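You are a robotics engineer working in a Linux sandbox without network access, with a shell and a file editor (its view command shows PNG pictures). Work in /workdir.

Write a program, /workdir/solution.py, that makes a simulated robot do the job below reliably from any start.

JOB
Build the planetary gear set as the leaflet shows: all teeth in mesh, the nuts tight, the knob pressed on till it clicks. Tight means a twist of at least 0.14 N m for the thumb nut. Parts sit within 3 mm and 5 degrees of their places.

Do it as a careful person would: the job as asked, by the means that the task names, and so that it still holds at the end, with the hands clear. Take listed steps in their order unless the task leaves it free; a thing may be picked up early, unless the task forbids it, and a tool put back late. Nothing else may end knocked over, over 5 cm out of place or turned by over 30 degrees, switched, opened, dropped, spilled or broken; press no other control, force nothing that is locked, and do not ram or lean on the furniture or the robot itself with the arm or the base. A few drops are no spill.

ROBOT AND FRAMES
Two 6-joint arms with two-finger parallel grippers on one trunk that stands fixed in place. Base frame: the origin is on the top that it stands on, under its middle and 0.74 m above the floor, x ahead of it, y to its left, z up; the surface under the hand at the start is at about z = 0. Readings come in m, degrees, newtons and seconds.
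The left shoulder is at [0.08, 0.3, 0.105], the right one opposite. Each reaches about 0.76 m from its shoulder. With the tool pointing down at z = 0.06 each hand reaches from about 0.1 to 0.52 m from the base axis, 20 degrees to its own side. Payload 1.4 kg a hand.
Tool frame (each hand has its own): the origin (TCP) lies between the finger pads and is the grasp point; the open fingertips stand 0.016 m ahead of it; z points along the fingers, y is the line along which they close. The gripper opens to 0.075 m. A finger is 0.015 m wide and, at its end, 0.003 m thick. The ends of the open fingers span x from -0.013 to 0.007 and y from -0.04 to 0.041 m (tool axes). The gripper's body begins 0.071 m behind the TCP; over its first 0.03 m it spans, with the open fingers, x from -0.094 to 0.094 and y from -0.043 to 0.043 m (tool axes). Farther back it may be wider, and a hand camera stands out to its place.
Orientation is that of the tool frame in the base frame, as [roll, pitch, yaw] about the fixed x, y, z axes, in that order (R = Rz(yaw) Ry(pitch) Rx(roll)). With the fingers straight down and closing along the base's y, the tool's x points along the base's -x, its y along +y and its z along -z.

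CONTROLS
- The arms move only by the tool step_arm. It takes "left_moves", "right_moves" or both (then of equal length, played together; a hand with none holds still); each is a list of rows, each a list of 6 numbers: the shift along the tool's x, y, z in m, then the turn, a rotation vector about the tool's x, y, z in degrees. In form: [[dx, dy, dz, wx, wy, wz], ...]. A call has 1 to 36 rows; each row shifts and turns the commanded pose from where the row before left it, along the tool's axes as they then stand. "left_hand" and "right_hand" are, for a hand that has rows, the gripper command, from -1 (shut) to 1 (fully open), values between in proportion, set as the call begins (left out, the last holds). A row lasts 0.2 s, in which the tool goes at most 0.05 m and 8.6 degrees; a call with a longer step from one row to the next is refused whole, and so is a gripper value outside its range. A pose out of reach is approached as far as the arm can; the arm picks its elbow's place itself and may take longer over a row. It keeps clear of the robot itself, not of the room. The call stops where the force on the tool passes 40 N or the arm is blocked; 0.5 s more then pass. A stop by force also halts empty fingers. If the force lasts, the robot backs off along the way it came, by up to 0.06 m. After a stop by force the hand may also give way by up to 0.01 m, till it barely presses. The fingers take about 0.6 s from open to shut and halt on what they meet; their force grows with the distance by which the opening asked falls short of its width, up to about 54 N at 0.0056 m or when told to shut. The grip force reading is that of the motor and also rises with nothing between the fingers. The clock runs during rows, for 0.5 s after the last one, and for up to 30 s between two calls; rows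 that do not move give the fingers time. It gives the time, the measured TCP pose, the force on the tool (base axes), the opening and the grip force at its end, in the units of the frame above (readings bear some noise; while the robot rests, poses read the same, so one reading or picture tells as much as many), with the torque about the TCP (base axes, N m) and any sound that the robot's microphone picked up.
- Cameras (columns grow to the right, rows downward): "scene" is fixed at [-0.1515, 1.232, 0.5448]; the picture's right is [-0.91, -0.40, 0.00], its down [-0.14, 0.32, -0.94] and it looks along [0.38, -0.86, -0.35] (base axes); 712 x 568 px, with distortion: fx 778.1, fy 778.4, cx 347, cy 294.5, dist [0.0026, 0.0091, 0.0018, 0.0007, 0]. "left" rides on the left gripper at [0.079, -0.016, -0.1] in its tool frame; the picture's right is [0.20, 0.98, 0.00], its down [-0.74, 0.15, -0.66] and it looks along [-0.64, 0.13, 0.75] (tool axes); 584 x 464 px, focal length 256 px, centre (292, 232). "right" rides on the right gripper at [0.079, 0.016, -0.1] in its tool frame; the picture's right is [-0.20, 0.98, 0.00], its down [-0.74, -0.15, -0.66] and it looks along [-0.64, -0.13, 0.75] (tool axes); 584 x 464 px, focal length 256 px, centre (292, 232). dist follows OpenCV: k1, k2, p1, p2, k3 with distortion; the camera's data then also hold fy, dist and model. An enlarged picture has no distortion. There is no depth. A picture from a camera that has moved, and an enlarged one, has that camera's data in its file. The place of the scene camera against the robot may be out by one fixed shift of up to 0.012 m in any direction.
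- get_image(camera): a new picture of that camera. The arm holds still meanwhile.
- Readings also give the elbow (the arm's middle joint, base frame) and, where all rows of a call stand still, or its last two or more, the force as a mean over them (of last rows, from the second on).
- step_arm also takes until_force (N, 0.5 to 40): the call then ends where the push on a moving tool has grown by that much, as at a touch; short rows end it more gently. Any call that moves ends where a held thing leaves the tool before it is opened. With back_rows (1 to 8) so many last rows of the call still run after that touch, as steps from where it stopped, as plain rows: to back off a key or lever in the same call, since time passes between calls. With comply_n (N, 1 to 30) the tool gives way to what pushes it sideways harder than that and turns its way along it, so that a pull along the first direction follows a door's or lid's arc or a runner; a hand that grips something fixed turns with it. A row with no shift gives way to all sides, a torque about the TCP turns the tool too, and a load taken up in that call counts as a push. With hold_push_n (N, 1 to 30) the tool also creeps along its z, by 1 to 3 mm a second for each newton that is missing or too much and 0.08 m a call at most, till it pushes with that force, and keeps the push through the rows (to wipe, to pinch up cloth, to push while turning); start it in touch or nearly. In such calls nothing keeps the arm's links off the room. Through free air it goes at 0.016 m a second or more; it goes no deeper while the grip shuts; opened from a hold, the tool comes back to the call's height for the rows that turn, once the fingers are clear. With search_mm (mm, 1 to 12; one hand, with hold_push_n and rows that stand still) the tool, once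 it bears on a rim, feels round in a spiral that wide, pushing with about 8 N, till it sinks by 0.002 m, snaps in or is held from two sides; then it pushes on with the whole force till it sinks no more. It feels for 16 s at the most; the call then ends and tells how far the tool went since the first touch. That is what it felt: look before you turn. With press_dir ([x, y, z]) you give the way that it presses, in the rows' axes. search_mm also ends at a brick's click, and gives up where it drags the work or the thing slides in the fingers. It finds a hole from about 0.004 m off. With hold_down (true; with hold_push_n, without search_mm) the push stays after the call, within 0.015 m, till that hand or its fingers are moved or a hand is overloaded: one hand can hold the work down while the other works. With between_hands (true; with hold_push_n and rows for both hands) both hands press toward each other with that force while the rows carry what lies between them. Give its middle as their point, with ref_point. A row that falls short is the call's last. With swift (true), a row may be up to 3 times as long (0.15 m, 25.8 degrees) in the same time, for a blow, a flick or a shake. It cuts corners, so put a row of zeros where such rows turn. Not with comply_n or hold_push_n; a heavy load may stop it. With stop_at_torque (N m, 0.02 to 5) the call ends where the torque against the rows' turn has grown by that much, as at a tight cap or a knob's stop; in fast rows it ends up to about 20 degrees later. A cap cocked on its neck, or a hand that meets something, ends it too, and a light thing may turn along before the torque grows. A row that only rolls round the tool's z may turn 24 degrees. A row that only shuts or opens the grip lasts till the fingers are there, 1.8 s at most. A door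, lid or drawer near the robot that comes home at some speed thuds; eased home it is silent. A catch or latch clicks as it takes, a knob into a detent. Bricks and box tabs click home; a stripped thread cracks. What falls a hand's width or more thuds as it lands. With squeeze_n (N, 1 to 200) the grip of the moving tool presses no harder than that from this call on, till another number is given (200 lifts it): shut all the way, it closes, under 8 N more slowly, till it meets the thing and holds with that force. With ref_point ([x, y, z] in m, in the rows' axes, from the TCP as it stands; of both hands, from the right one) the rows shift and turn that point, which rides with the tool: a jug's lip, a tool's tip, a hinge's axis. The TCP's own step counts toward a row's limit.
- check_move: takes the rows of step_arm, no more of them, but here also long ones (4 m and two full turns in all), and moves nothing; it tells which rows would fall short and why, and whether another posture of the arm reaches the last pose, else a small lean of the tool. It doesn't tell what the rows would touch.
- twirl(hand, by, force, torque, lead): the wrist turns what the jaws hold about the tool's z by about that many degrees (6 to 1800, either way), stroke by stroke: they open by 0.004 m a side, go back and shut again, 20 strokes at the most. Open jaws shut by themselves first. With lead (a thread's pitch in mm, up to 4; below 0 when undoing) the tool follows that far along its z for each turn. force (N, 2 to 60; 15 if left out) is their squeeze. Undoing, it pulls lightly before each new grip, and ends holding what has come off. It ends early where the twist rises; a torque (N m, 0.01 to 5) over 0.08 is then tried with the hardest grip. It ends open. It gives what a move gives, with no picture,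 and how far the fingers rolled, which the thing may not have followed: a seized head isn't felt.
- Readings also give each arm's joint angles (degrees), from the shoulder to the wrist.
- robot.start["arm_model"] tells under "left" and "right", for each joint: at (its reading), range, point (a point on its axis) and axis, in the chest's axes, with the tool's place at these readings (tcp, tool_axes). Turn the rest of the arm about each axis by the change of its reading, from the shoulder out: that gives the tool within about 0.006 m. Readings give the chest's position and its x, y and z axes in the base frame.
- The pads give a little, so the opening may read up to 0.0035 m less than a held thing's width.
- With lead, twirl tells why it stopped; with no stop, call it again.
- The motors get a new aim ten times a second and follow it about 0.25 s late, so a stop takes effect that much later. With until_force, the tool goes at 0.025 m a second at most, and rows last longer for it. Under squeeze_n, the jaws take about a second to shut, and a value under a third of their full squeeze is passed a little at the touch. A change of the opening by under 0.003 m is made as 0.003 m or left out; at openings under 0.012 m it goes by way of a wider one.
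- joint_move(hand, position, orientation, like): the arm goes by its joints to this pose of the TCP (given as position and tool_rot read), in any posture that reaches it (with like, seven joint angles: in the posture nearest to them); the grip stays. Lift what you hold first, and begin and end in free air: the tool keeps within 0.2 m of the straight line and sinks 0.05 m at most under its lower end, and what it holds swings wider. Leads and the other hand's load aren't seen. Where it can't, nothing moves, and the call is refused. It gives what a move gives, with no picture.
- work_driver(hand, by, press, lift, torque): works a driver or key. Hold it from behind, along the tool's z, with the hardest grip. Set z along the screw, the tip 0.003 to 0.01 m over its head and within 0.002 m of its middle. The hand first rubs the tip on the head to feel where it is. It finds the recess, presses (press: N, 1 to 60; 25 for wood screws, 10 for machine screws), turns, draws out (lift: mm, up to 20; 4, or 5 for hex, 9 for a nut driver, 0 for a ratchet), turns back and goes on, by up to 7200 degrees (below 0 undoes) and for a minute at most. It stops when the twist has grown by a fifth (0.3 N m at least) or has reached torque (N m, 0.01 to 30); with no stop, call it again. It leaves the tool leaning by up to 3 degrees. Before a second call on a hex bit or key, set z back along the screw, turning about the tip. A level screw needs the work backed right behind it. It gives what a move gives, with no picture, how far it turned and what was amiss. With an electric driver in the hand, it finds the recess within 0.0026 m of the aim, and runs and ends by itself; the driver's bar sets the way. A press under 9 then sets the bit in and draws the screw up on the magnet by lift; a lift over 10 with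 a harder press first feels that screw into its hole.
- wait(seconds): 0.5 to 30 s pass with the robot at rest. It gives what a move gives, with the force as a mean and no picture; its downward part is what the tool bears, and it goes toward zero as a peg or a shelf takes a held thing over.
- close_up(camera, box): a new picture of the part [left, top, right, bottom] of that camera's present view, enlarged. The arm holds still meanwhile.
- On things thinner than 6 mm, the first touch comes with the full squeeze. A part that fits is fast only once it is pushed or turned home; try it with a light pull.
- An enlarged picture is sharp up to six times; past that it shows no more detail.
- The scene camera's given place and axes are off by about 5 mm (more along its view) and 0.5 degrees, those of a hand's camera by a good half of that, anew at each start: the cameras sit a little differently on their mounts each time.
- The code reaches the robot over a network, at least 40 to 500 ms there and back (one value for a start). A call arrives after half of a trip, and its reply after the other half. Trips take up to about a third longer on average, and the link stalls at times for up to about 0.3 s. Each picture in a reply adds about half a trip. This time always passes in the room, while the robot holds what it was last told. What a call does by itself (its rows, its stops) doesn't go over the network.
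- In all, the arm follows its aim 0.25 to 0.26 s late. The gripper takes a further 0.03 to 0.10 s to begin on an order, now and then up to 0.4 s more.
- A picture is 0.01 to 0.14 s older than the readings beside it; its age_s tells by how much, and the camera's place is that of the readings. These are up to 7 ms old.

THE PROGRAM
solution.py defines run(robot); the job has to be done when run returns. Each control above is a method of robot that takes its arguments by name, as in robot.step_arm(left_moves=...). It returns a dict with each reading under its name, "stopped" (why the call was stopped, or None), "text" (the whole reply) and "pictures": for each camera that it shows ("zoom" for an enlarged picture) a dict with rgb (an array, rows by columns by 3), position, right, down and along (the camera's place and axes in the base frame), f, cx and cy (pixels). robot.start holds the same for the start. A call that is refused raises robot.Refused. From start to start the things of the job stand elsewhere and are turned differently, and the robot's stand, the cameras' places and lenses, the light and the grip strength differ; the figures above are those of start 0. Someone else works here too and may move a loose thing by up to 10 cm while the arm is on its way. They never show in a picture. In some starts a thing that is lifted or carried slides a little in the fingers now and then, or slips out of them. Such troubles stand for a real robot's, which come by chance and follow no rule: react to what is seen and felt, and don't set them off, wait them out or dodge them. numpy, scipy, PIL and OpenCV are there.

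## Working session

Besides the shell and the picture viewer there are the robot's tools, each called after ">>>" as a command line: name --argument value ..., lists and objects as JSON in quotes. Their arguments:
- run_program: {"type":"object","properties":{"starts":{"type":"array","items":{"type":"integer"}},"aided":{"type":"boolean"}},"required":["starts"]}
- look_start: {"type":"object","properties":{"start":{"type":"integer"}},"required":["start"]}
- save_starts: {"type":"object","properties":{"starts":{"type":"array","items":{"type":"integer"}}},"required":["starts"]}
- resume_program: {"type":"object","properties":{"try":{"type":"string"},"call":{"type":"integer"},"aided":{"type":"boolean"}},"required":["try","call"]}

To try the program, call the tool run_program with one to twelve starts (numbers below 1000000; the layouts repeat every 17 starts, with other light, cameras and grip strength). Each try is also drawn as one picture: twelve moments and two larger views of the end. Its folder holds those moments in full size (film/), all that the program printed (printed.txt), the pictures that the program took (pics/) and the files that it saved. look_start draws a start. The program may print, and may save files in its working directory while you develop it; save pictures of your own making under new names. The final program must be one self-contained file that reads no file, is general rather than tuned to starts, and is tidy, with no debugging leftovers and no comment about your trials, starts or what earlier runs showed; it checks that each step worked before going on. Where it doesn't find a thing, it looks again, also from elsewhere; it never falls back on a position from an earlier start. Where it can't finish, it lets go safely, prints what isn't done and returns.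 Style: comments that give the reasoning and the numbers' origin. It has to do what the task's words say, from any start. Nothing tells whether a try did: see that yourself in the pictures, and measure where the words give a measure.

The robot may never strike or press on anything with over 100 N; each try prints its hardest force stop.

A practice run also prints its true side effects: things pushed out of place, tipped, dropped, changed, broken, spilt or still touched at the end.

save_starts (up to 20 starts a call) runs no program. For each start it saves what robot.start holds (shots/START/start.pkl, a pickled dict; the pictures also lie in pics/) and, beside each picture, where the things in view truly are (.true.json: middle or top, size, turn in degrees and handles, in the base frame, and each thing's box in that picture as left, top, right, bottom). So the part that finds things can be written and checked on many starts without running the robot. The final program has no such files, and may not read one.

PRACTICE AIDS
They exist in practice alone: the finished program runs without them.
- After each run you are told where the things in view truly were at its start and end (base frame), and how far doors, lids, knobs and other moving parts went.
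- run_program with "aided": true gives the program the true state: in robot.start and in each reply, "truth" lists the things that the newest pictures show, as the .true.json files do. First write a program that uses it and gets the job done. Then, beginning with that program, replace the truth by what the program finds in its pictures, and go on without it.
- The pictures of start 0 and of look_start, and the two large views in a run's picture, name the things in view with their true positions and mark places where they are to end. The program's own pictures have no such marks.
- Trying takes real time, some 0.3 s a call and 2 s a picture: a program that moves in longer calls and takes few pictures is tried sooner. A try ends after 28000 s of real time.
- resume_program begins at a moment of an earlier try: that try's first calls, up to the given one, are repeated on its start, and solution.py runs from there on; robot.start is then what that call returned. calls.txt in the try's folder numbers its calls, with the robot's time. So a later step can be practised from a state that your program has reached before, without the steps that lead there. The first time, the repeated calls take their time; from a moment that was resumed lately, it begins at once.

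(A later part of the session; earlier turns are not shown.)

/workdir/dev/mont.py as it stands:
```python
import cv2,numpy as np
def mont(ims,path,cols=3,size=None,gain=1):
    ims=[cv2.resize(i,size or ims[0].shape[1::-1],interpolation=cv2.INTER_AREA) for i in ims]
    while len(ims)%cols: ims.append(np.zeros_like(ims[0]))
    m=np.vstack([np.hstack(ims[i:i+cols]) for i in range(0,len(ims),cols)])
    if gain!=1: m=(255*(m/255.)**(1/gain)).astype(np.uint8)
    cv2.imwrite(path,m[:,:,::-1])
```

```bash
cd /workdir/dev; cat src/70_handle.py
```

```text
# ---------------------------------------------------------------- picking up and putting down


class Grip:
    """How a part is held: its width there, the fingertips' height over its foot, and the sites (x, y, yaw) on it.

    Each site serves again after each of so many equal turns about the part's axis.
    """

    def __init__(self, width, height, sites=((0, 0, 0),), turns=24):
        self.width, self.height, self.sites = width, height, sites
        self.turns = np.arange(turns) * TAU / turns

    def holds(self, tilt):
        """The tool's poses in the part's frame. A tilted hand stands on one corner of its fingertips."""
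        corner, behind = (0.0075, 0.0068) if tilt >= 0 else (-0.006, -0.0068)
        tool = shift(-behind * (1 - abs(tilt) / rad(60)), 0, 0) @ turn(1, np.pi - tilt) @ shift(-corner, 0, -TIP)
        return [standing(x, y, self.height, yaw) @ tool for x, y, yaw in self.sites]


# Gears are held by their hubs, the ring by its wall, the carrier by an arm, and the long spacer above a planet's hub.
GRIPS = {
    SHORT: Grip(0.016, 0.0015),
    BEARING: Grip(0.022, 0.001),
    PLANET: Grip(0.029, 0.014),
    SUN: Grip(0.018, 0.02),
    RING: Grip(0.013, 0.0025, [(0.0612, 0, TAU / 4), (0.0612, 0, -TAU / 4)]),
    LONG: Grip(0.0146, 0.0185),
    CARRIER: Grip(0.022, 0.001, [(0, 0.03, TAU / 4), (0, 0.03, -TAU / 4)], 3),
    NUT: Grip(0.026, 0.004),
    KNOB: Grip(0.042, 0.030),
}
PLAY = 0.012  # how much wider than a part the fingers stand when they come down round it
RELEASE = 0.005  # and when they let it go on the stand
LOOK = 0.055  # height from which a part on the table is looked at; above all loose parts
ENTRY = POST_TOP + 0.012  # height of a part's foot on its way over the posts
# Tilting the hand lengthens its reach, but takes the camera down: past 30 degrees it sees the stand too flat.
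MOUNT_TILTS = rad([0, 10, 20, 30])
TILTS = rad([0, 10, 20, 30, -15, 40, -25, 45, 50, 55])


def raised(tool, height, slant=0.5):
    """The tool lifted by this height, and drawn back against its tilt, which spares reach."""
    return shift(*-slant * height * tool[:2, 2], height) @ tool


def stations(room, poses, hold, heights, slant, least, enough, spare=rad(5)):
    """Yields those poses of a part that the hand can serve, with a gap of at least least at all these heights.

    The best come first: with a gap of enough, and with the wrist near its middle.
    """
    found = []
    for pose in poses:
        path = [room.arm.joints(raised(pose @ hold, height, slant), spare) for height in heights]
        if all(q is not None for q in path):
            gap = enough
            for q in path:
                gap = room.gap(q, gap) if gap > least else gap
            if gap > least:
                found.append((0.3 * abs(path[0][5]) - 3 * gap / enough, pose, path))
    for _, pose, path in sorted(found, key=lambda station: station[0]):
        if not any(map(room.cramped, path)) or room.arm.permits([tucked(path[-1]), path[-1], path[0]]):
            yield pose


def some(found, count=1):
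    return list(itertools.islice(found, count))


def turned(shape, pose):
    return [pose @ turn(2, angle) for angle in GRIPS[shape].turns]


def table_stations(bench, arm, thing, hold, poses, least=0.003, spare=rad(5)):
    room = bench.room(arm, GRIPS[thing.shape].width + PLAY, without=thing)
    return stations(room, poses, hold, (0, 0.02, LOOK), 0.5, least, 0.015, spare)


def stand_stations(bench, shape, hold, seat, least=0.001, spare=rad(6)):
    room = bench.room(bench.builder, GRIPS[shape].width + RELEASE)
    heights = np.linspace(0, ENTRY - seat[2, 3], 4)
    return some(stations(room, turned(shape, bench.stand @ seat), hold, heights, 0, least, 0.006, spare))


def sight(bench, arm, thing, search):
    """Corrects a loose part's pose from an enlarged picture. If it isn't there, the surroundings are looked over."""
    picture = photograph(arm, surroundings(thing.shape, thing.pose, search + 0.002))

    def fit_as(shape):
        doubt = np.multiply(leeway(shape, 0.01, 0.01), (1, 1, 0.3, 1, 1, 1))
        return (fit_any_turn if search > 0.005 else Fit)(picture, shape, thing.pose, doubt, search=search)

    fit = fit_as(thing.shape)
    LOG('sight', thing.shape.name, (fit.pose[:3, 3] - thing.pose[:3, 3]) * 1e3, 'z', fit.pose[2, 3] * 1e3, fit=fit)
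    if fit.quality > PRESENT:
        thing.pose = levelled(fit.pose)
        return
    name, thing.votes = thing.shape.name, {}
    fit = max((fit_as(shape) for shape in PARTS if shape.colour == thing.shape.colour), key=lambda fit: fit.quality)
    if fit.quality > 0.6:
        thing.add(fit.shape, fit.pose, 10)
    else:
        thing.misses += 1
        rise(arm)
        bench.look_round(thing.place)
    raise Trouble("no %s where it was seen" % name)


def first_search(bench, arm, thing):
    """How far off a part may have been charted: that grows with the range, and the helper is less well calibrated."""
    return 0.015 + 0.05 * max(0, norm(thing.place - arm.base) - 0.45) + 0.01 * (arm is not bench.builder)


def inspect(arm):
    """Finds how the load lies in the fingers; it may have slid."""
    load = arm.load
    picture = photograph(arm, surroundings(load.shape, arm.pose @ load.pose, 0.008))
    guess = picture.tool @ load.pose
    fit = Fit(picture, load.shape, guess, leeway(load.shape, 0.001, 0.01), search=0.002)
    slid = fit_any_turn(picture, load.shape, guess, leeway(load.shape, 0.004, 0.1), search=0.007)
    LOG('held', load.shape.name, ((inv(picture.tool) @ fit.pose)[:3, 3] - load.pose[:3, 3]) * 1e3, 'lean', np.degrees(lean_of(fit.pose)), 'slid', slid.quality, ((inv(picture.tool) @ slid.pose)[:3, 3] - load.pose[:3, 3]) * 1e3, np.degrees(lean_of(slid.pose)), fit=fit)
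    if slid.quality > fit.quality + 0.08:
        fit = slid
    if fit.quality < PRESENT:
        raise Trouble("the %s lies badly in the fingers" % load.shape.name)
    load.pose = inv(picture.tool) @ fit.pose


def pick(bench, arm, thing, hold, pose):
    """Takes a thing off the table, with this hold on it as if it stood at pose."""
    shape, grip, angle = thing.shape, GRIPS[thing.shape], yaw_of(inv(thing.pose) @ pose)
    LOG('==== pick', shape.name, arm.name, thing.place * 1e3, 'r', norm(thing.place - arm.base), 'tilt', np.degrees(np.pi - lean_of(hold)))
    bench.reach(arm, raised(pose @ hold, LOOK), grip.width + PLAY)
    for search, height in ((first_search(bench, arm, thing), shape.height - grip.height + 0.005), (0.003, 0)):
        sight(bench, arm, thing, search)
        pose = thing.pose @ turn(2, angle) if shape is CARRIER else standing(*thing.pose[:3, 3], yaw_of(pose))
        if height and not some(table_stations(bench, arm, thing, hold, [standing(*thing.place, 0, yaw_of(pose))], -0.002, 0)):
            raise Trouble("the %s has to be taken another way" % shape.name)
        arm.glide(raised(pose @ hold, height))
    arm.settle(pose @ hold, 0.001, 0.001, 3)
    LOG('at grasp', (arm.pose[:3, 3] - (pose @ hold)[:3, 3]) * 1e3, arm.force)
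    if norm((arm.pose - pose @ hold)[:3, 3]) > 0.005:
        raise Trouble("the fingers do not get down round the %s" % shape.name)
    arm.grip(0)
    LOG('closed', arm.width * 1e3, (arm.pose[:3, 3] - (pose @ hold)[:3, 3]) * 1e3, arm.force)
    if not -0.0045 < arm.width - grip.width < 0.002:  # the pads give by up to 3.5 mm
        arm.grip(grip.width + PLAY)
        raise Trouble("the fingers did not close on the %s as they should" % shape.name)
    arm.load = Thing(shape, inv(arm.pose) @ thing.pose)
    arm.load.pose[1, 3] = inv(hold)[1, 3]  # the fingers have drawn it to their middle
    arm.load.origin = thing.pose
    bench.loose.remove(thing)
    bench.stale = True
    arm.glide(raised(arm.pose, LOOK))
    inspect(arm)


def put_down(bench, arm, pose):
    """Stands the load on the table, feeling for its top."""
    load = arm.load
    LOG('==== put down', load.shape.name, pose[:3, 3] * 1e3)
    bench.reach(arm, raised(pose @ inv(load.pose), LOOK))
    with contextlib.suppress(Trouble):
        inspect(arm)
    arm.glide(raised(pose @ inv(load.pose), 0.012))
    arm.settle(raised(pose @ inv(load.pose), 0.012), 0.003, 0.003, 2)
    arm.sink(0.03)
    arm.ease()
    thing, arm.load = Thing(load.shape, pose), None
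    thing.add(load.shape, arm.pose @ load.pose, 10)
    bench.loose.append(thing)
    arm.grip(GRIPS[load.shape].width + PLAY)
    arm.glide(raised(arm.pose, LOOK))


def rise(arm):
    """Draws the hand up till it and its load are above the posts, or as far as it can: straight up if possible."""
    lowest = act(arm.pose, [(0, 0, TIP)] + ([arm.load.pose[:3, 3]] if arm.load else []))[:, 2].min()
    for share, slant in itertools.product((1, 0.6, 0.3), (0, 0.5, 1.5)):
        path = arm.line_to(raised(arm.pose, share * (ENTRY - lowest), slant))
        if lowest < ENTRY - 0.005 and all(q is not None for q in path):
            arm.follow(path, 0.015, 1)
            return


# ---------------------------------------------------------------- getting a part within easy reach


def grasps(bench, arm, things, tilt, holds, tried):
    """Ways (arm, thing, hold, pose) to take one of these things at this tilt, unless that failed before."""
    for thing, hold in itertools.product(sorted(things, key=lambda thing: norm(thing.place - arm.base)), holds):
        key = arm.name, *thing.place.round(2), tilt
        if key not in tried:
            for pose in some(table_stations(bench, arm, thing, hold, turned(thing.shape, standing(*thing.place, 0, yaw_of(thing.pose))))):
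                yield key, (arm, thing, hold, pose)


def staging(bench, arm, thing, hold, mounting):
    """A pose on bare wood, apart from everything, where this arm can put the thing and the builder can take it."""
    places = bench.builder.base + grid(0.44, 0.02)
    reach, radius = norm(places - bench.builder.base, axis=1), thing.shape.radius
    footprint = np.vstack([circle(radius + 0.02, 12), circle(radius / 2, 6)])
    fit = (bench.table.shares(places[:, None] + footprint)[..., 0].min(1) > 0.6) & (reach > 0.17) & (reach < 0.5)
    for other in bench.around() + [Thing(STAND, bench.stand)]:
        fit &= norm(places - other.place, axis=1) > radius + other.shape.radius + 0.025
    cost = np.abs(reach - 0.3) + 0.6 * np.abs(norm(places - arm.base, axis=1) - 0.3) + 0.2 * norm(places - thing.place, axis=1)
    for place in places[fit][np.argsort(cost[fit])][:120:3]:
        for pose in some(table_stations(bench, arm, thing, hold, turned(thing.shape, standing(*place)), 0.008), 2):
            if any(next(grasps(bench, bench.builder, [Thing(thing.shape, pose)], tilt, holds, ()), None) for tilt, holds in mounting):
                return pose
    return None


def relay(bench, things, mounting, tried):
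    """Moves one of these things to where the builder can take it with a mounting hold; tells whether it could."""
    helper = bench.other(bench.builder)
    choices = sorted(itertools.product(TILTS, bench.arms), key=lambda choice: abs(choice[0]) + rad(15) * (choice[1] is helper))
    for tilt, arm in choices:
        for key, (_, thing, hold, pose) in grasps(bench, arm, things, tilt, GRIPS[things[0].shape].holds(tilt), tried):
            if bench.stale:
                bench.table, bench.stale = TableMap(), False
                bench.notice(bench.sweep(bench.builder))
                return True
            spot = staging(bench, arm, thing, hold, mounting)
            if spot is not None:
                tried.add(key)
                pick(bench, arm, thing, hold, pose)
                # The spot was planned for the hold, whereas the load's frame goes with its teeth.
                put_down(bench, arm, levelled(spot @ hold @ arm.load.pose))
                return True
    return False


def rake(bench, thing, tried):
    """Drags a thing that lies too far from an arm's foot, or too near it, for any grasp; tells whether it could.

    The shut fingers reach farthest on their side, with the camera out of the table's way. They hook the ring
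    inside its wall and the carrier in its hole, and bear on the top of anything else.
    """
    arm = min(bench.arms, key=lambda arm: norm(arm.base - thing.place))
    reach = norm(thing.place - arm.base)
    bearing = bearing_of(thing.place - arm.base) + np.pi * (reach < 0.2)
    hook = {RING: (-0.046, 0, 0.008), CARRIER: (0, 0, 0.004)}.get(thing.shape, (-0.004, 0, thing.shape.height))
    if 0.2 < reach < 0.55:
        return False
    for pull, tilt, swerve, roll in itertools.product((0.1, 0.06, 0.03), rad([25, 45, 50, 55, 60, 64]), rad([0, 25, -25]), (1, -1)):
        key, pose = (*thing.place.round(2), tilt), standing(*thing.place, 0, bearing)
        hold = hand_pose(hook, 0, tilt) @ turn(2, roll * TAU / 4) @ shift(0, 0, -TIP)
        way = polar(-pull, bearing + swerve)
        room = bench.room(arm, 0, Thing(thing.shape, inv(hold) @ inv(pose) @ thing.pose), thing)
        poses = [shift(*share * way, 0) @ pose for share in np.linspace(0, 1, 5)]
        if key not in tried and all(some(stations(room, [pose], hold, (0, 0.02, LOOK), 0.8, 0.003, 0.01, rad(0.5))) for pose in poses):
            break
    else:
        return False
    tried.add(key)
    LOG('==== rake', thing.shape.name, thing.place * 1e3, pull, np.degrees([tilt, swerve]), roll)
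    bench.reach(arm, raised(pose @ hold, LOOK, 0.8), 0)
    for search, height in ((first_search(bench, arm, thing), 0.02), (0.004, 0.012)):
        sight(bench, arm, thing, search)
        tool = standing(*thing.pose[:3, 3], bearing) @ hold
        arm.glide(raised(tool, height, 0))
    arm.settle(raised(tool, 0.012, 0), 0.002, 0.003, 3)
    arm.sink(0.012 if hook[2] < thing.shape.height else 0.02)
    start = arm.pose
    arm.glide(shift(*way, 0) @ start, 0.008)
    LOG('raked', (arm.pose[:3, 3] - start[:3, 3]) * 1e3, arm.force)
    thing.pose, thing.votes, bench.stale = shift(*way, 0) @ thing.pose, {}, True
    arm.ease()
    rise(arm)
    bench.look_round(thing.place)
    return True


def make_way(bench, thing, tried):
    """Moves the nearest neighbour, on the robot's side if there is one, away from a thing that can't be got at."""
    toward = (bench.builder.base - thing.place) / norm(bench.builder.base - thing.place)
    for other in sorted(bench.around(thing), key=lambda other: norm(other.place - thing.place - 0.08 * toward))[:3]:
        mounting = [(tilt, GRIPS[other.shape].holds(tilt)) for tilt in MOUNT_TILTS]
        if norm(other.place - thing.place) < 0.3 and other.weight > 0.1 and relay(bench, [other], mounting, tried):
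            return True
    return False


def fetch(bench, shape, seat, count, tried):
    """One move toward having a part in the builder's hand, held so that it can go to the seat; count are left."""
    things = [thing for thing in bench.around() if thing.shape is shape]
    things = sorted(things, key=lambda thing: (thing.misses, -thing.weight))[:count]
    mounting = [(tilt, [hold for hold in GRIPS[shape].holds(tilt) if stand_stations(bench, shape, hold, seat)]) for tilt in MOUNT_TILTS]
    if things and things[0].misses < 2 + len(tried) % 2:
        for tilt, holds in mounting:
            for key, way in grasps(bench, bench.builder, things, tilt, holds, tried):
                tried.add(key)
                pick(bench, *way)
                return
        if relay(bench, things, mounting, tried) or any(rake(bench, thing, tried) for thing in things):
            return
        if any(make_way(bench, thing, tried) for thing in things):
            return
    bench.search(sum(key[0] == "search" for key in tried))
    tried.add(("search", len(tried)))
```

```bash
cd /workdir/dev; cat src/80_build.py; cat drive.py
```

```text
# ---------------------------------------------------------------- building

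NUT_START, NUT_SEAT, PITCH = 0.071, 0.064, 0.00125  # a nut's foot where its thread begins and ends
NUT_OPENING = 0.038


def rock(arm, radius):
    """Rocks the load by half a tooth either way and leads it round a small circle, so that it finds its way in."""
    start, pivot = arm.pose, shift(*(arm.pose @ arm.load.pose)[:3, 3])
    swing, path = min(0.25, 0.004 / arm.load.shape.radius), []
    for phase in np.linspace(0, 2 * TAU, 17)[1:]:
        aside = shift(*polar(radius * (phase < 2 * TAU), phase), 0)
        path.append(arm.joints(aside @ pivot @ turn(2, swing * np.sin(0.75 * phase)) @ inv(pivot) @ start, rad(-2)))
    arm.follow(path, 0.004, 2)


def work_down(arm, stand, goal, enough):
    """Lowers the load toward the height goal, rocking it where it is held up; tells whether it got below enough."""
    def height():
        return (inv(stand) @ arm.pose @ arm.load.pose)[2, 3]

    for radius in (0, 0.0012, 0.0022, 0.0022):
        if radius:
            rock(arm, radius)
            LOG('  rocked', radius * 1e3, height() * 1e3, arm.force)
        if arm.force[2] < 3 or not radius:
            arm.sink(height() - goal)
        if height() < enough:
            return True
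    return False


def see_on_stand(bench, arm, shape, pose, margin=0.008):
    picture = photograph(arm, surroundings(shape, pose, margin))
    cover = [group for group in bench.work() if norm(group[1][:3, 3] - pose[:3, 3]) > 0.012 or group[0] is not shape.solids]
    fit = fit_any_turn(picture, shape, pose, leeway(shape, 0.002, 0.01), cover, 0.003)
    LOG('seen', shape.name, to_vector(inv(pose) @ fit.pose)[:3] * 1e3, 'z', fit.pose[2, 3] * 1e3, fit=fit)
    return fit


def mount(bench, seat, gates):
    """Brings the builder's load to its seat, and lets it go. Gates are the heights at which it can catch."""
    arm, shape, level = bench.builder, bench.builder.load.shape, seat[2, 3]
    poses = stand_stations(bench, shape, inv(arm.load.pose), seat, -0.003, rad(3))
    if not poses:
        raise Trouble("the %s can't be put on as it is held" % shape.name)
    seat, stand = inv(bench.stand) @ poses[0], bench.stand

    def at(height):
        return stand @ shift(0, 0, height - level) @ seat @ inv(arm.load.pose)

    bench.reach(arm, at(ENTRY))
    stand = bench.view_stand(arm)
    inspect(arm)
    for gate in gates:
        for _ in range(3):
            if (inv(stand) @ arm.pose @ arm.load.pose)[2, 3] > gate + 0.002:
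                if gate < POST_TOP - 0.015:
                    arm.glide(at(gate + 0.008), 0.01)
                    stand = bench.view_stand(arm)
                    inspect(arm)
                arm.settle(at(gate + 0.004), 0.0006, 0.0015)
            LOG('gate', gate * 1e3, (inv(stand @ seat) @ arm.pose @ arm.load.pose)[:3, 3] * 1e3 + (0, 0, level * 1e3), arm.force)
            if work_down(arm, stand, max(gate - 0.006, level), gate - 0.0035):
                break
            arm.ease()
            arm.glide(at(gate + 0.012), 0.01)
            stand = bench.view_stand(arm)
            inspect(arm)
        else:
            raise Trouble("the %s does not go on" % shape.name)
    if not work_down(arm, stand, level, level + 0.003):
        raise Trouble("the %s does not go down" % shape.name)
    arm.ease()
    LOG('seat', level * 1e3, (inv(stand @ seat) @ arm.pose @ arm.load.pose)[:3, 3] * 1e3, arm.force, arm.torque * 100)
    arm.load = None
    arm.grip(GRIPS[shape].width + RELEASE)
    arm.glide(shift(0, 0, ENTRY - level - GRIPS[shape].height) @ arm.pose)


def seated(bench, shape, seat):
    """Whether a part of this kind is seen on its seat, from where the hand is or else from elsewhere."""
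    arm = bench.builder
    for attempt in range(3):
        if attempt:
            bench.look_at(arm, (bench.stand @ seat)[:2, 3])
        stand = bench.view_stand(arm)
        fit = see_on_stand(bench, arm, shape, stand @ seat)
        found = inv(stand) @ fit.pose
        if fit.quality > PRESENT and norm(found[:3, 3] - seat[:3, 3]) < 0.003:
            bench.built.append(Thing(shape, standing(*seat[:3, 3], yaw_of(found))))
            return True
    return False


def recover(bench, trouble):
    """Gets the hands clear and empty after trouble, and finds what went astray."""
    for arm in bench.arms:
        lost = arm.load and arm.width < 0.004
        place = arm.pose[:2, 3]
        if lost:
            arm.load = None
        arm.ease()
        rise(arm)
        if arm.load:
            put_down(bench, arm, arm.load.origin)
        if lost:
            bench.look_round(place)
    if isinstance(trouble, Astray):
        bench.find_stand()


def persist(bench, task, tries):
    """Repeats a task, with a recovery after any trouble, until it tells that it is done."""
    for _ in range(tries):
        try:
            if task():
                return
        except Trouble as trouble:
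            print("Trying again:", trouble)
            LOG('TROUBLE', str(trouble))
            with contextlib.suppress(Trouble):
                recover(bench, trouble)
    raise Trouble("it did not work out in %d tries" % tries)


def install(bench, shape, seat, gates, count):
    tried, unseen = set(), []

    def task():
        if not unseen and not bench.builder.load:
            fetch(bench, shape, seat, count, tried)
        if bench.builder.load:
            mount(bench, seat, gates)
            unseen.append(seat)
        if unseen:
            done = seated(bench, shape, seat)
            unseen.clear()
            return done
        return False

    persist(bench, task, 16)


def swing(bench, nut):
    """The longest turn that the hand can make round a nut: its hold, and its yaws, clockwise."""
    room, best = bench.room(bench.builder, NUT_OPENING), (0, None, [])
    yaws = bearing_of(nut[:2, 3] - bench.builder.base) - rad(np.arange(-150, 151, 7.5))
    for tilt in MOUNT_TILTS:
        hold = GRIPS[NUT].holds(tilt)[0]
        free = [bool(some(stations(room, [standing(*nut[:2, 3], NUT_SEAT, yaw)], hold, (0, 0.01), 0, 0.001, 0.002))) for yaw in yaws]
        for is_free, run in itertools.groupby(zip(free, yaws), key=lambda pair: pair[0]):
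            run = [yaw for _, yaw in run]
            best = max(best, (is_free * (len(run) - 10 * tilt), hold, run), key=lambda choice: choice[0])
        if len(best[2]) > 26:
            break
    if len(best[2]) < 4:
        raise Trouble("the hand has no room to turn the nut")
    return best[1:]


def screw(bench, thing):
    """Runs a nut down and tightens it, stroke by stroke; tells whether it is tight.

    Its twist grows to 0.2 N m within some 20 degrees of meeting the carrier, and steeply after that. The reading
    is good to 0.1 N m, so 0.35 N m read is safely over the 0.14 N m asked for.
    """
    arm, nut = bench.builder, bench.stand @ thing.pose
    hold, yaws = swing(bench, nut)
    LOG('==== screw', len(yaws) * 7.5, np.degrees(np.pi - lean_of(hold)))

    def at(yaw, height=0.0):
        return standing(*nut[:2, 3], nut[2, 3] + height, yaw) @ hold

    above = [yaw for yaw in yaws if arm.joints(at(yaw, 0.018), rad(3)) is not None]
    yaw = above[0] if above else yaws[0]
    bench.reach(arm, at(yaw, 0.018), NUT_OPENING)
    nut = bench.view_stand(arm) @ thing.pose
    arm.glide(at(yaw, 0.003))
    for _ in range(int(1.5 * (NUT_START - NUT_SEAT) / PITCH * TAU / (yaws[0] - yaws[-1])) + 3):
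        arm.follow([arm.joints(at(back, 0.001), rad(-2)) for back in yaws[::-1] if back >= yaw], rest=1)
        fit = see_on_stand(bench, arm, NUT, nut, 0.006)
        if fit.quality < PRESENT:
            raise Astray("the nut is not where it was")
        nut = levelled(fit.pose)
        thing.pose[2, 3] = nut[2, 3]
        arm.settle(at(yaws[0]), 0.001, 0.0015, 3)
        arm.grip(0)
        if arm.width < GRIPS[NUT].width - 0.004:
            arm.grip(NUT_OPENING)
            raise Trouble("the fingers missed the nut")
        # The stroke leans on the nut by a millimetre, so that its thread takes.
        stroke = [arm.joints(at(yaw, PITCH * (yaw - yaws[0]) / TAU - 0.001), rad(-2)) for yaw in yaws[1:]]
        try:
            stopped = arm.follow(stroke, expected="torque", stop_at_torque=0.15)
            LOG('stroke', stopped, np.degrees(wrap(yaw_of(arm.pose @ inv(hold)) - yaws[-1])), (arm.pose @ inv(hold) - nut)[:3, 3] * 1e3, arm.force, arm.torque * 100)
            tight = stopped and nut[2, 3] < NUT_SEAT + 0.003 and twist(arm, nut)
        finally:
            arm.grip(NUT_OPENING)
        yaw = yaws[0] + wrap(yaw_of(arm.pose @ inv(hold)) - yaws[0] + np.pi - 0.5) - np.pi + 0.5
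        if tight:
            fit = see_on_stand(bench, arm, NUT, nut, 0.006)
            thing.pose[2, 3] = NUT_SEAT
            rise(arm)
            return fit.quality > PRESENT and fit.pose[2, 3] < NUT_SEAT + 0.0025
    rise(arm)
    return False


def twist(arm, nut):
    """Turns the held nut on in small steps; tells whether the twist got to the full amount."""
    pivot = shift(*nut[:3, 3])
    for _ in range(12):
        q = arm.joints(pivot @ turn(2, rad(-3)) @ inv(pivot) @ arm.pose, rad(1))
        if q is None:
            break
        arm.follow([q], rest=2)
        LOG('  twist', arm.torque * 100, arm.force, arm.width * 1e3)
        if arm.torque[2] > 0.35:
            return True
    return False


def press(bench, thing):
    """Presses on the middle of the knob with the shut fingertips; tells whether it clicked."""
    arm, knob = bench.builder, bench.stand @ thing.pose
    room, tips = bench.room(arm, 0), Grip(0, KNOB.height + 0.002)
    ways = some((pose, hold) for tilt in TILTS for hold in tips.holds(tilt)
                for pose in stations(room, turned(KNOB, knob), hold, (0, 0.012), 0, 0.0005, 0.002))
    if not ways:
        raise Trouble("the knob is out of reach")
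    pose, hold = ways[0]
    bench.reach(arm, raised(pose @ hold, 0.012, 0), 0)
    fit = see_on_stand(bench, arm, KNOB, bench.view_stand(arm) @ thing.pose)
    if fit.quality < PRESENT:
        raise Astray("the knob is not where it was")
    tool = standing(*fit.pose[:3, 3], yaw_of(pose)) @ hold
    arm.settle(raised(tool, 0.003, 0), 0.001, 0.002)
    for _ in range(20):
        # Each leg adds 3 to 5 N, and sets the yielding wrist upright again. The robot itself stops at 40 N.
        stopped = arm.glide(raised(tool, arm.pose[2, 3] - tool[2, 3] - 0.005, 0), 0.003, 2, expected="force")
        LOG('  press', (arm.pose[:3, 3] - tool[:3, 3]) * 1e3, arm.force, arm.heard)
        if stopped or clicked(arm):
            break
    arm.ease()
    arm.glide(raised(tool, 0.012, 0), 0.005)
    return clicked(arm)


def clicked(arm):
    return "snap" in arm.heard or "click" in arm.heard


# The leaflet's steps: the part, its seats, the height of its foot there, and the heights at which it can catch
# on the way down (the top of a post, of a bearing, of the middle pin, of the planets' teeth, of the carrier, of the sun).
MIDDLE = np.zeros((1, 2))
STEPS = [
    (SHORT, POSTS, DISC_TOP, [POST_TOP]),
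    (BEARING, POSTS, 0.022, [POST_TOP]),
    (PLANET, POSTS, 0.022, [0.029]),
    (SUN, MIDDLE, 0.022, [PIN_TOP, 0.034]),
    (RING, MIDDLE, 0.022, [0.034]),
    (LONG, POSTS, 0.029, [POST_TOP]),
    (CARRIER, MIDDLE, 0.055, [POST_TOP]),
    (NUT, POSTS, NUT_START, [POST_TOP]),
    (KNOB, MIDDLE, 0.053, [0.063, 0.060]),
]


def build(bench, shape, places, level, gates):
    for number, place in enumerate(places):
        bench.builder.heard = ""
        install(bench, shape, shift(*place, level), gates, len(places) - number)
        thing = bench.built[-1]
        if shape is NUT:
            persist(bench, lambda: screw(bench, thing), 4)
        if shape is KNOB:
            persist(bench, lambda: clicked(bench.builder) or press(bench, thing), 4)


def withdraw(bench):
    """Puts down whatever is still held, and parks the arms."""
    with contextlib.suppress(Trouble):
        recover(bench, None)
    for arm in bench.arms:
        with contextlib.suppress(Trouble):
            bench.park(arm)


def run(robot):
    bench, steps = Bench(robot), list(STEPS)
    try:
        bench.survey()
        while steps:
            build(bench, *steps[0])
            steps.pop(0)
        print("The gear set is built: nuts tight, knob clicked on.")
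    except Trouble as trouble:
        print("Not done: %s (%s)." % (", ".join(step[0].name for step in steps), trouble))
    if bench.stand is not None:
        withdraw(bench)
"""Development driver: checkpoints before every part, optional shortcuts."""
from harness import *
from main import *
JOBS=[(sh,pl,lv,g,len(P)-k) for sh,P,lv,g in STEPS for k,pl in enumerate(P)]
def go(robot,state=None,full=False,until=19,skip=()):
    D=Dev(robot);t0=time.time();cpu=time.process_time()
    try:
        if state: b=D.load(state)
        else: b=Bench(D.robot);b.survey()
        try:
            for k,(sh,pl,lv,g,count) in list(enumerate(JOBS))[len(b.built):until]:
                D.save(b);D.LOG('######## job',k,sh.name,'t',b.builder.reply.get('t'),'real',time.time()-t0)
                if sh is KNOB and not full:
                    tried=set();persist(b,lambda:fetch(b,sh,shift(0,0,lv),1,tried) or b.builder.load,8);break
                b.builder.heard='';install(b,sh,shift(*pl,lv),g,count);th=b.built[-1]
                if sh is NUT and full: persist(b,lambda:screw(b,th),4)
                if sh is KNOB: persist(b,lambda:clicked(b.builder) or press(b,th),4)
            print('done')
        except Trouble as e: print('FAILED at',k,sh.name,e)
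        withdraw(b)
    except Exception: print(traceback.format_exc()[-700:]);D.LOG(traceback.format_exc())
    print('calls',D.robot.n,'real %.0f cpu %.0f'%(time.time()-t0,time.process_time()-cpu))
```

```bash
cd /workdir/dev; cat harness.py | head -90; cat show.py; cat t.py; for d in ../runs/027_*; do echo $d; grep -c '====' $d/log.txt; grep TROUBLE $d/log.txt | cut -c1-110 | sed 's/^[^T]*TROUBLE//' | sort | uniq -c; done
```

```text
"""Development harness: records calls, logs fits, saves checkpoints for resume_program."""
import sys,os,pickle,time,traceback,io
sys.path.insert(0,'/workdir/dev')
import numpy as np,cv2
import main
from rec import Recorder
from sv import draw
class Pick(pickle.Pickler):
    def persistent_id(s,o):
        if isinstance(o,Recorder): return 'robot'
        if isinstance(o,main.Shape) and getattr(main,NAMES.get(id(o),''),None) is o: return NAMES[id(o)]
NAMES={id(v):k for k,v in vars(main).items() if isinstance(v,main.Shape)}
class Unpick(pickle.Unpickler):
    def persistent_load(s,p): return s.robot if p=='robot' else getattr(main,p)
def fmt(w):
    if isinstance(w,np.ndarray): return np.array2string(w,precision=1,suppress_small=True,max_line_width=200)
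    if isinstance(w,(float,np.floating)): return '%.3g'%w
    return str(w)
class Dev:
    def __init__(s,robot):
        s.robot=Recorder(robot);s.log=open('log.txt','w');s.k=0;main.LOG=s.LOG;s.base=0;os.makedirs('fits',exist_ok=True);s.cpu=time.process_time()
    def LOG(s,*w,fit=None,picture=None):
        t='%d '%(s.robot.n+s.base)+' '.join(fmt(x) for x in w)
        if fit is not None or picture is not None:
            s.k+=1;name='fits/%03d_%s'%(s.k,str(w[0]).replace(' ','_'));im=None
            for f in (fit if isinstance(fit,list) else [fit] if fit is not None else []):
                im=draw(f,1,im);t+=' q%.2f n%d'%(f.quality,f.count)
                s.robot.mark(what='fit',tag=w,shape=f.shape.name,seen=f.seen,f=f.picture.f,centre=f.picture.centre,quality=f.quality,tool=f.picture.tool,camera=f.picture.camera,width=f.picture.width,k=s.k)
            cv2.imwrite(name+'.jpg',(picture.rgb if im is None else im)[:,:,::-1],[cv2.IMWRITE_JPEG_QUALITY,92]);t+=' #%d'%s.k
        print(t,file=s.log,flush=True)
    def save(s,bench,**more):
        n=s.robot.n+s.base
        if hasattr(bench,'pictures'): keep,bench.pictures=bench.pictures,[]
        Pick(open('state%d.pkl'%n,'wb')).dump((bench,s.robot.start,n));s.LOG('checkpoint',n)
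    def load(s,path):
        u=Unpick(open(path,'rb'));u.robot=s.robot;bench,start,s.base=u.load();now=s.robot.start;s.robot.start=start
        for a in bench.arms:
            if a.name+'_position' in now: a.note(now)
        return bench
import sys,glob,cv2
from mont import mont
d=glob.glob('/workdir/runs/*'+sys.argv[1])[-1] if not sys.argv[1].startswith('/') else sys.argv[1]
ks=[]
for a in sys.argv[2].split(','):
    ks+=list(range(int(a.split('-')[0]),int(a.split('-')[-1])+1))
ims=[]
for k in ks:
    for f in glob.glob(d+'/fits/%03d_*'%k):
        im=cv2.resize(cv2.imread(f)[:,:,::-1],(584,464));cv2.putText(im,f.split('/')[-1][:-4],(4,20),0,.7,(255,255,0),2);ims.append(im)
c=int(sys.argv[3]) if len(sys.argv)>3 else 3
mont(ims,'/workdir/dev/a.png',c,size=(min(584,1600//c),min(464,1271//c)),gain=1.4)
from fake import *
def mk(s):
    L=LAY[s];b=Bench(Robot());b.stand,b.leaflet=L['stand'],L['leaflet'];b.table.layers=L['table'].copy()
    for n,p in L['things']:
        t=Thing([x for x in PARTS if x.name==n][0],p);t.votes={t.shape:1}
        if t.shape in(NUT,KNOB): b.loose.append(t)
    b.arms.sort(key=lambda arm: norm(arm.base - b.stand[:2, 3]));return b
if __name__=='__main__':
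  b=mk(11);t=[t for t in b.loose if t.shape is NUT][0]
  for arm in b.arms:
    room=b.room(arm,.038,without=t)
    for tilt in (0,10,20,30,40,45,-15,-25,-35):
        hold=GRIPS[NUT].holds(rad(tilt))[0];out=[]
        for pose in turned(NUT,standing(*t.place)):
            qs=[arm.joints(raised(pose@hold,h),rad(5)) for h in(0,.02,LOOK)]
            if all(q is not None for q in qs): out.append((round(np.degrees(yaw_of(pose))),[round(room.gap(q)*1e3) for q in qs]))
        print(arm.name,tilt,sorted(out,key=lambda o:-min(o[1]))[:4])
  b=mk(2);t=[t for t in b.loose if t.shape is NUT][2];arm=b.builder;be=bearing_of(t.place-arm.base)
  room=b.room(arm,0,without=t)
  for tilt in (50,55,60,64,68,72):
    for roll in (75,90,105,113,-75,-90,-105,-113):
        hold=hand_pose((0,0,.014),0,rad(tilt))@turn(2,rad(roll))@shift(0,0,-TIP)
        for r in np.arange(.80,.6,-.002):
            q=arm.joints(standing(*arm.base+polar(r,be),0,be)@hold,rad(0))
            if q is not None: print(tilt,roll,'r %.3f'%r,'gap %.0f'%(room.gap(q)*1e3),np.degrees(q).round());break
../runs/027_start18
29
      1  the thumb nut has to be taken another way
../runs/027_start19
9
      1  no bearing where it was seen
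../runs/027_start22
28
      1  the carrier has to be taken another way
      1  the planet gear has to be taken another way
../runs/027_start23
24
      4  no bearing where it was seen
      4  no long spacer where it was seen
../runs/027_start24
22
../runs/027_start25
25
      2  the planet gear has to be taken another way
      1  the ring gear has to be taken another way
../runs/027_start26
23
../runs/027_start27
26
      2  the bearing has to be taken another way
../runs/027_start28
37
      1  no planet gear where it was seen
      1  the fingers do not get down round the carrier
      1  the left arm fell short
../runs/027_start29
30
      1  no sun gear where it was seen
      3  the fingers do not get down round the bearing
      1  the ring gear has to be taken another way
      1  the stand is not where it was
../runs/027_start30
29
      1  no ring gear where it was seen
      1  the right arm can't reach
      1  the right arm fell short
      5  the ring gear does not go down
      1  the stand is not where it was
../runs/027_start31
26
      1  the fingers do not get down round the long spacer
      1  the planet gear has to be taken another way
```

View /workdir/start0/pics/000_scene.png

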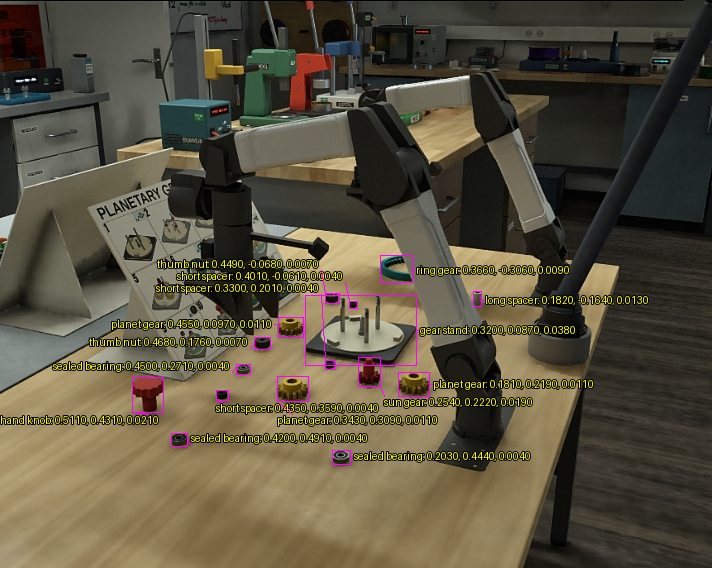

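```bash
cd /workdir/runs; grep -B3 'another way' 027_*/log.txt | cut -c5-170 | grep -v checkpoint; echo; grep -B4 'do not get down' 027_*/log.txt | cut -c5-190
```

```text
start18/log.txt-821 ######## job 17 thumb nut t 1.11e+03 real 1.4e+03
start18/log.txt-821 ==== pick thumb nut right [ 600.7 -357.5] r 0.544 tilt 30
start18/log.txt-823 sight thumb nut [14.7 -1.5  9.6] z 9.62 q0.63 n176 #172
start18/log.txt:823 TROUBLE the thumb nut has to be taken another way

start22/log.txt-290 ######## job 6 planet gear t 399 real 432
start22/log.txt-292 ==== pick planet gear right [ 125.1 -207. ] r 0.114 tilt 0
start22/log.txt-294 sight planet gear [-0.6 -0.9  1.2] z 1.15 q0.85 n325 #59
start22/log.txt:295 TROUBLE the planet gear has to be taken another way

start22/log.txt-634 things [('thumb', [415, -472], 9.09), ('knob', [238, -100], 10.33), ('thumb', [515, -360], 6.49), ('thumb', [703, -365], 2.74), ('carri', [641, -6
start22/log.txt-634 ==== pick carrier right [ 640.9 -644.3] r 0.675 tilt 45
start22/log.txt-636 sight carrier [-0.8  2.1  3.7] z 3.67 q0.99 n200 #136
start22/log.txt:636 TROUBLE the carrier has to be taken another way

start25/log.txt-291 ######## job 6 planet gear t 428 real 454
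start25/log.txt-292 ==== pick planet gear right [ 163.  -344.2] r 0.112 tilt 0
start25/log.txt-294 sight planet gear [-0.7  1.   0.6] z 0.558 q0.82 n323 #59
start25/log.txt:295 TROUBLE the planet gear has to be taken another way

start25/log.txt-322 ######## job 7 planet gear t 475 real 499
start25/log.txt-323 ==== pick planet gear right [ 162.3 -343.3] r 0.111 tilt 0
start25/log.txt-325 sight planet gear [ 0.1  0.  -0.1] z 0.461 q0.83 n321 #69
start25/log.txt:326 TROUBLE the planet gear has to be taken another way

start25/log.txt-453 things [('long ', [301, -248], 9.0), ('long ', [472, -155], 5.84), ('knob', [245, -58], 5.69), ('long ', [466, -519], 2.72), ('thumb', [568, -405]
start25/log.txt-453 ==== pick ring gear right [ 698.3 -454.6] r 0.657 tilt 40
start25/log.txt-455 sight ring gear [ 4.1 -1.7  5. ] z 4.98 q0.95 n344 #99
start25/log.txt:455 TROUBLE the ring gear has to be taken another way

start27/log.txt-213 ######## job 3 bearing t 324 real 348
start27/log.txt-217 ==== pick bearing right [ 159.5 -254.8] r 0.109 tilt 0
start27/log.txt-219 sight bearing [-1.5  1.  -1.1] z -1.13 q0.90 n178 #38
start27/log.txt:220 TROUBLE the bearing has to be taken another way

start27/log.txt-279 ######## job 5 bearing t 418 real 425
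start27/log.txt-281 ==== pick bearing right [ 158.  -253.8] r 0.108 tilt 0
start27/log.txt-283 sight bearing [-0.1 -0.6  0.1] z -1 q0.86 n178 #53
start27/log.txt:284 TROUBLE the bearing has to be taken another way

start29/log.txt-560 things [('long ', [223, -300], 21.0), ('long ', [387, -432], 7.76), ('thumb', [264, -502], 9.59), ('knob', [488, -167], 9.45), ('thumb', [494, -43
start29/log.txt-560 ==== pick ring gear right [ 724.9 -431.7] r 0.678 tilt 45
start29/log.txt-562 sight ring gear [ 4.4 -1.5  5.6] z 5.59 q0.95 n345 #110
start29/log.txt:562 TROUBLE the ring gear has to be taken another way

start31/log.txt-295 ######## job 6 planet gear t 399 real 451
start31/log.txt-296 ==== pick planet gear left [175.6 276.5] r 0.118 tilt 0
start31/log.txt-298 sight planet gear [-1.3 -1.7  0.4] z 0.376 q0.84 n321 #59
start31/log.txt:299 TROUBLE the planet gear has to be taken another way

start28/log.txt-505 ==== pick carrier left [ 129.1 -136.9] r 0.442 tilt 10
start28/log.txt-507 sight carrier [ 0.  -0.2  6.7] z 6.68 q0.95 n189 #130
start28/log.txt-509 sight carrier [-0.7 -0.3  0.1] z 6.73 q0.93 n189 #131
start28/log.txt-513 at grasp [11.4 15.8 52.1] [0.7 1.6 0. ]
start28/log.txt:513 TROUBLE the fingers do not get down round the carrier

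start29/log.txt-292 ==== pick bearing right [  30.2 -101.6] r 0.201 tilt 0
start29/log.txt-294 sight bearing [-2.5 -2.7  2.8] z 2.79 q0.89 n177 #42
start29/log.txt-296 sight bearing [-0.6 -0.1  0.8] z 3.56 q0.87 n178 #43
start29/log.txt-300 at grasp [ 0.9 -1.8 12.2] [0.9 1.3 0.8]
start29/log.txt:300 TROUBLE the fingers do not get down round the bearing

start29/log.txt-326 ==== pick bearing right [  27.  -104.4] r 0.198 tilt 0
start29/log.txt-328 sight bearing [ 0.6  0.2 -0.6] z 2.97 q0.89 n178 #51
start29/log.txt-330 sight bearing [ 0.1 -0.1  0.7] z 3.7 q0.83 n178 #52
start29/log.txt-334 at grasp [ 0.1  0.2 13. ] [-0.8  1.  -0.4]
start29/log.txt:334 TROUBLE the fingers do not get down round the bearing

start29/log.txt-360 ==== pick bearing right [  27.6 -104.4] r 0.198 tilt 0
start29/log.txt-362 sight bearing [ 0.1  0.3 -0.7] z 3.02 q0.91 n178 #60
start29/log.txt-364 sight bearing [ 0.2 -0.3  0.5] z 3.54 q0.84 n178 #61
start29/log.txt-368 at grasp [-0.9 -1.8 11.1] [0.  0.3 0.6]
start29/log.txt:368 TROUBLE the fingers do not get down round the bearing

start31/log.txt-571 ==== pick long spacer left [ 395.  -155.2] r 0.565 tilt 30
start31/log.txt-573 sight long spacer [ 1.2 -0.1  0.1] z 0.0739 q0.92 n115 #125
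start31/log.txt-575 sight long spacer [-0.7  0.7  1.5] z 1.53 q0.92 n114 #126
start31/log.txt-579 at grasp [-1.4  1.3 -5. ] [ 1.1 -1.3  0.6]
start31/log.txt:579 TROUBLE the fingers do not get down round the long spacer
```

```bash
cd /workdir/runs; grep -B12 -A6 'stand is not where' 027_start29/log.txt | cut -c1-170; echo; grep -B3 -A3 'fell short' 027_start28/log.txt | cut -c1-200;  grep -A12 '==== rake' 027_start28/log.txt | cut -c1-400
```

```text
764 seat 71 [-0.3 -1.  -0. ] [1.6 0.1 3.2] [-6. 16.  0.]
767 stand [ 0.2 -0.1  0.7  2.4 -0.5  1. ] q0.67 n254 #168
768 seen thumb nut [0.4 0.2 0.1] z 71.7 q0.71 n216 #169
768 checkpoint 768
768 ######## job 17 thumb nut t 916 real 1.27e+03
768 ==== pick thumb nut right [ 582.7 -250.2] r 0.525 tilt 20
770 sight thumb nut [ 6.3 -0.9  2.7] z 2.74 q0.83 n220 #170
772 sight thumb nut [-0.9 -2.3 -1.1] z 1.68 q0.74 n218 #171
776 at grasp [-0.6 -0.2 -1. ] [-1.5  0.  -0.3]
777 closed 24.2 [-0.7 -0.4 -1.4] [3.3 0.6 0.7]
779 held thumb nut [ 1.7 -0.3 -2.1] lean 1.2 slid 0.713 [ 1.8 -0.3 -2.2] 1.25 q0.69 n197 #172
781 stand [ -1.3   0.8  -0.4   0.6  -0.3 -10.4] q0.21 n95 #173
781 TROUBLE the stand is not where it was
781 ==== put down thumb nut [ 588.1 -253.4    1.7]
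783 held thumb nut [ 0. -0.  0.] lean 1.1 slid 0.712 [ 0.1 -0.  -0. ] 1.11 q0.72 n198 #174
785   sink 16.7 owed -1.34 [4.3 0.8 2.9]
786   sink 15.4 owed 9.43 [2.8 0.7 4.7]
792 look #175
792 found stand [ 2.5  1.   0.   0.   0.  -0.5] q0.89 n275 #176

513 at grasp [11.4 15.8 52.1] [0.7 1.6 0. ]
513 TROUBLE the fingers do not get down round the carrier
514 ==== pick carrier left [ 128.5 -137.4] r 0.443 tilt 30
515 TROUBLE the left arm fell short
570 things [('thumb', [138, 292], 20.85), ('knob', [153, 516], 5.13), ('thumb', [296, 32], 7.61), ('thumb', [380, 27], 6.44), ('carri', [129, -139], 2.23)]
570 ==== pick carrier right [ 129.  -138.7] r 0.175 tilt 0
572 sight carrier [-2.4  4.9  0.9] z 0.899 q1.00 n193 #132
645 ==== rake thumb nut [138.5 292.2] 0.1 [25.  0.] 1
647 sight thumb nut [-6.3 -1.7  1.1] z 1.11 q0.81 n217 #157
649 sight thumb nut [ 0.1 -0.5  0.4] z 1.49 q0.73 n206 #158
651   sink 9.19 owed 1.19 [ 0.1 -0.1  2.1]
652   sink 8.41 owed 10.6 [ 2.1  1.2 13.2]
653 raked [ 97.   -9.5 -12.5] [-0.3  0.5  0.3]
657 look #159
660 look #160
660 things [('knob', [153, 516], 5.13), ('thumb', [136, 290], 0.89)]
713 things [('knob', [153, 516], 8.1), ('thumb', [140, 293], 10.61)]
713 ==== pick knob left [152.5 515.9] r 0.235 tilt 0
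715 sight knob [-2.9 -3.3  1.1] z 1.06 q0.93 n156 #161
717 sight knob [-0.2 -0.1  0.4] z 1.43 q0.89 n169 #162
```

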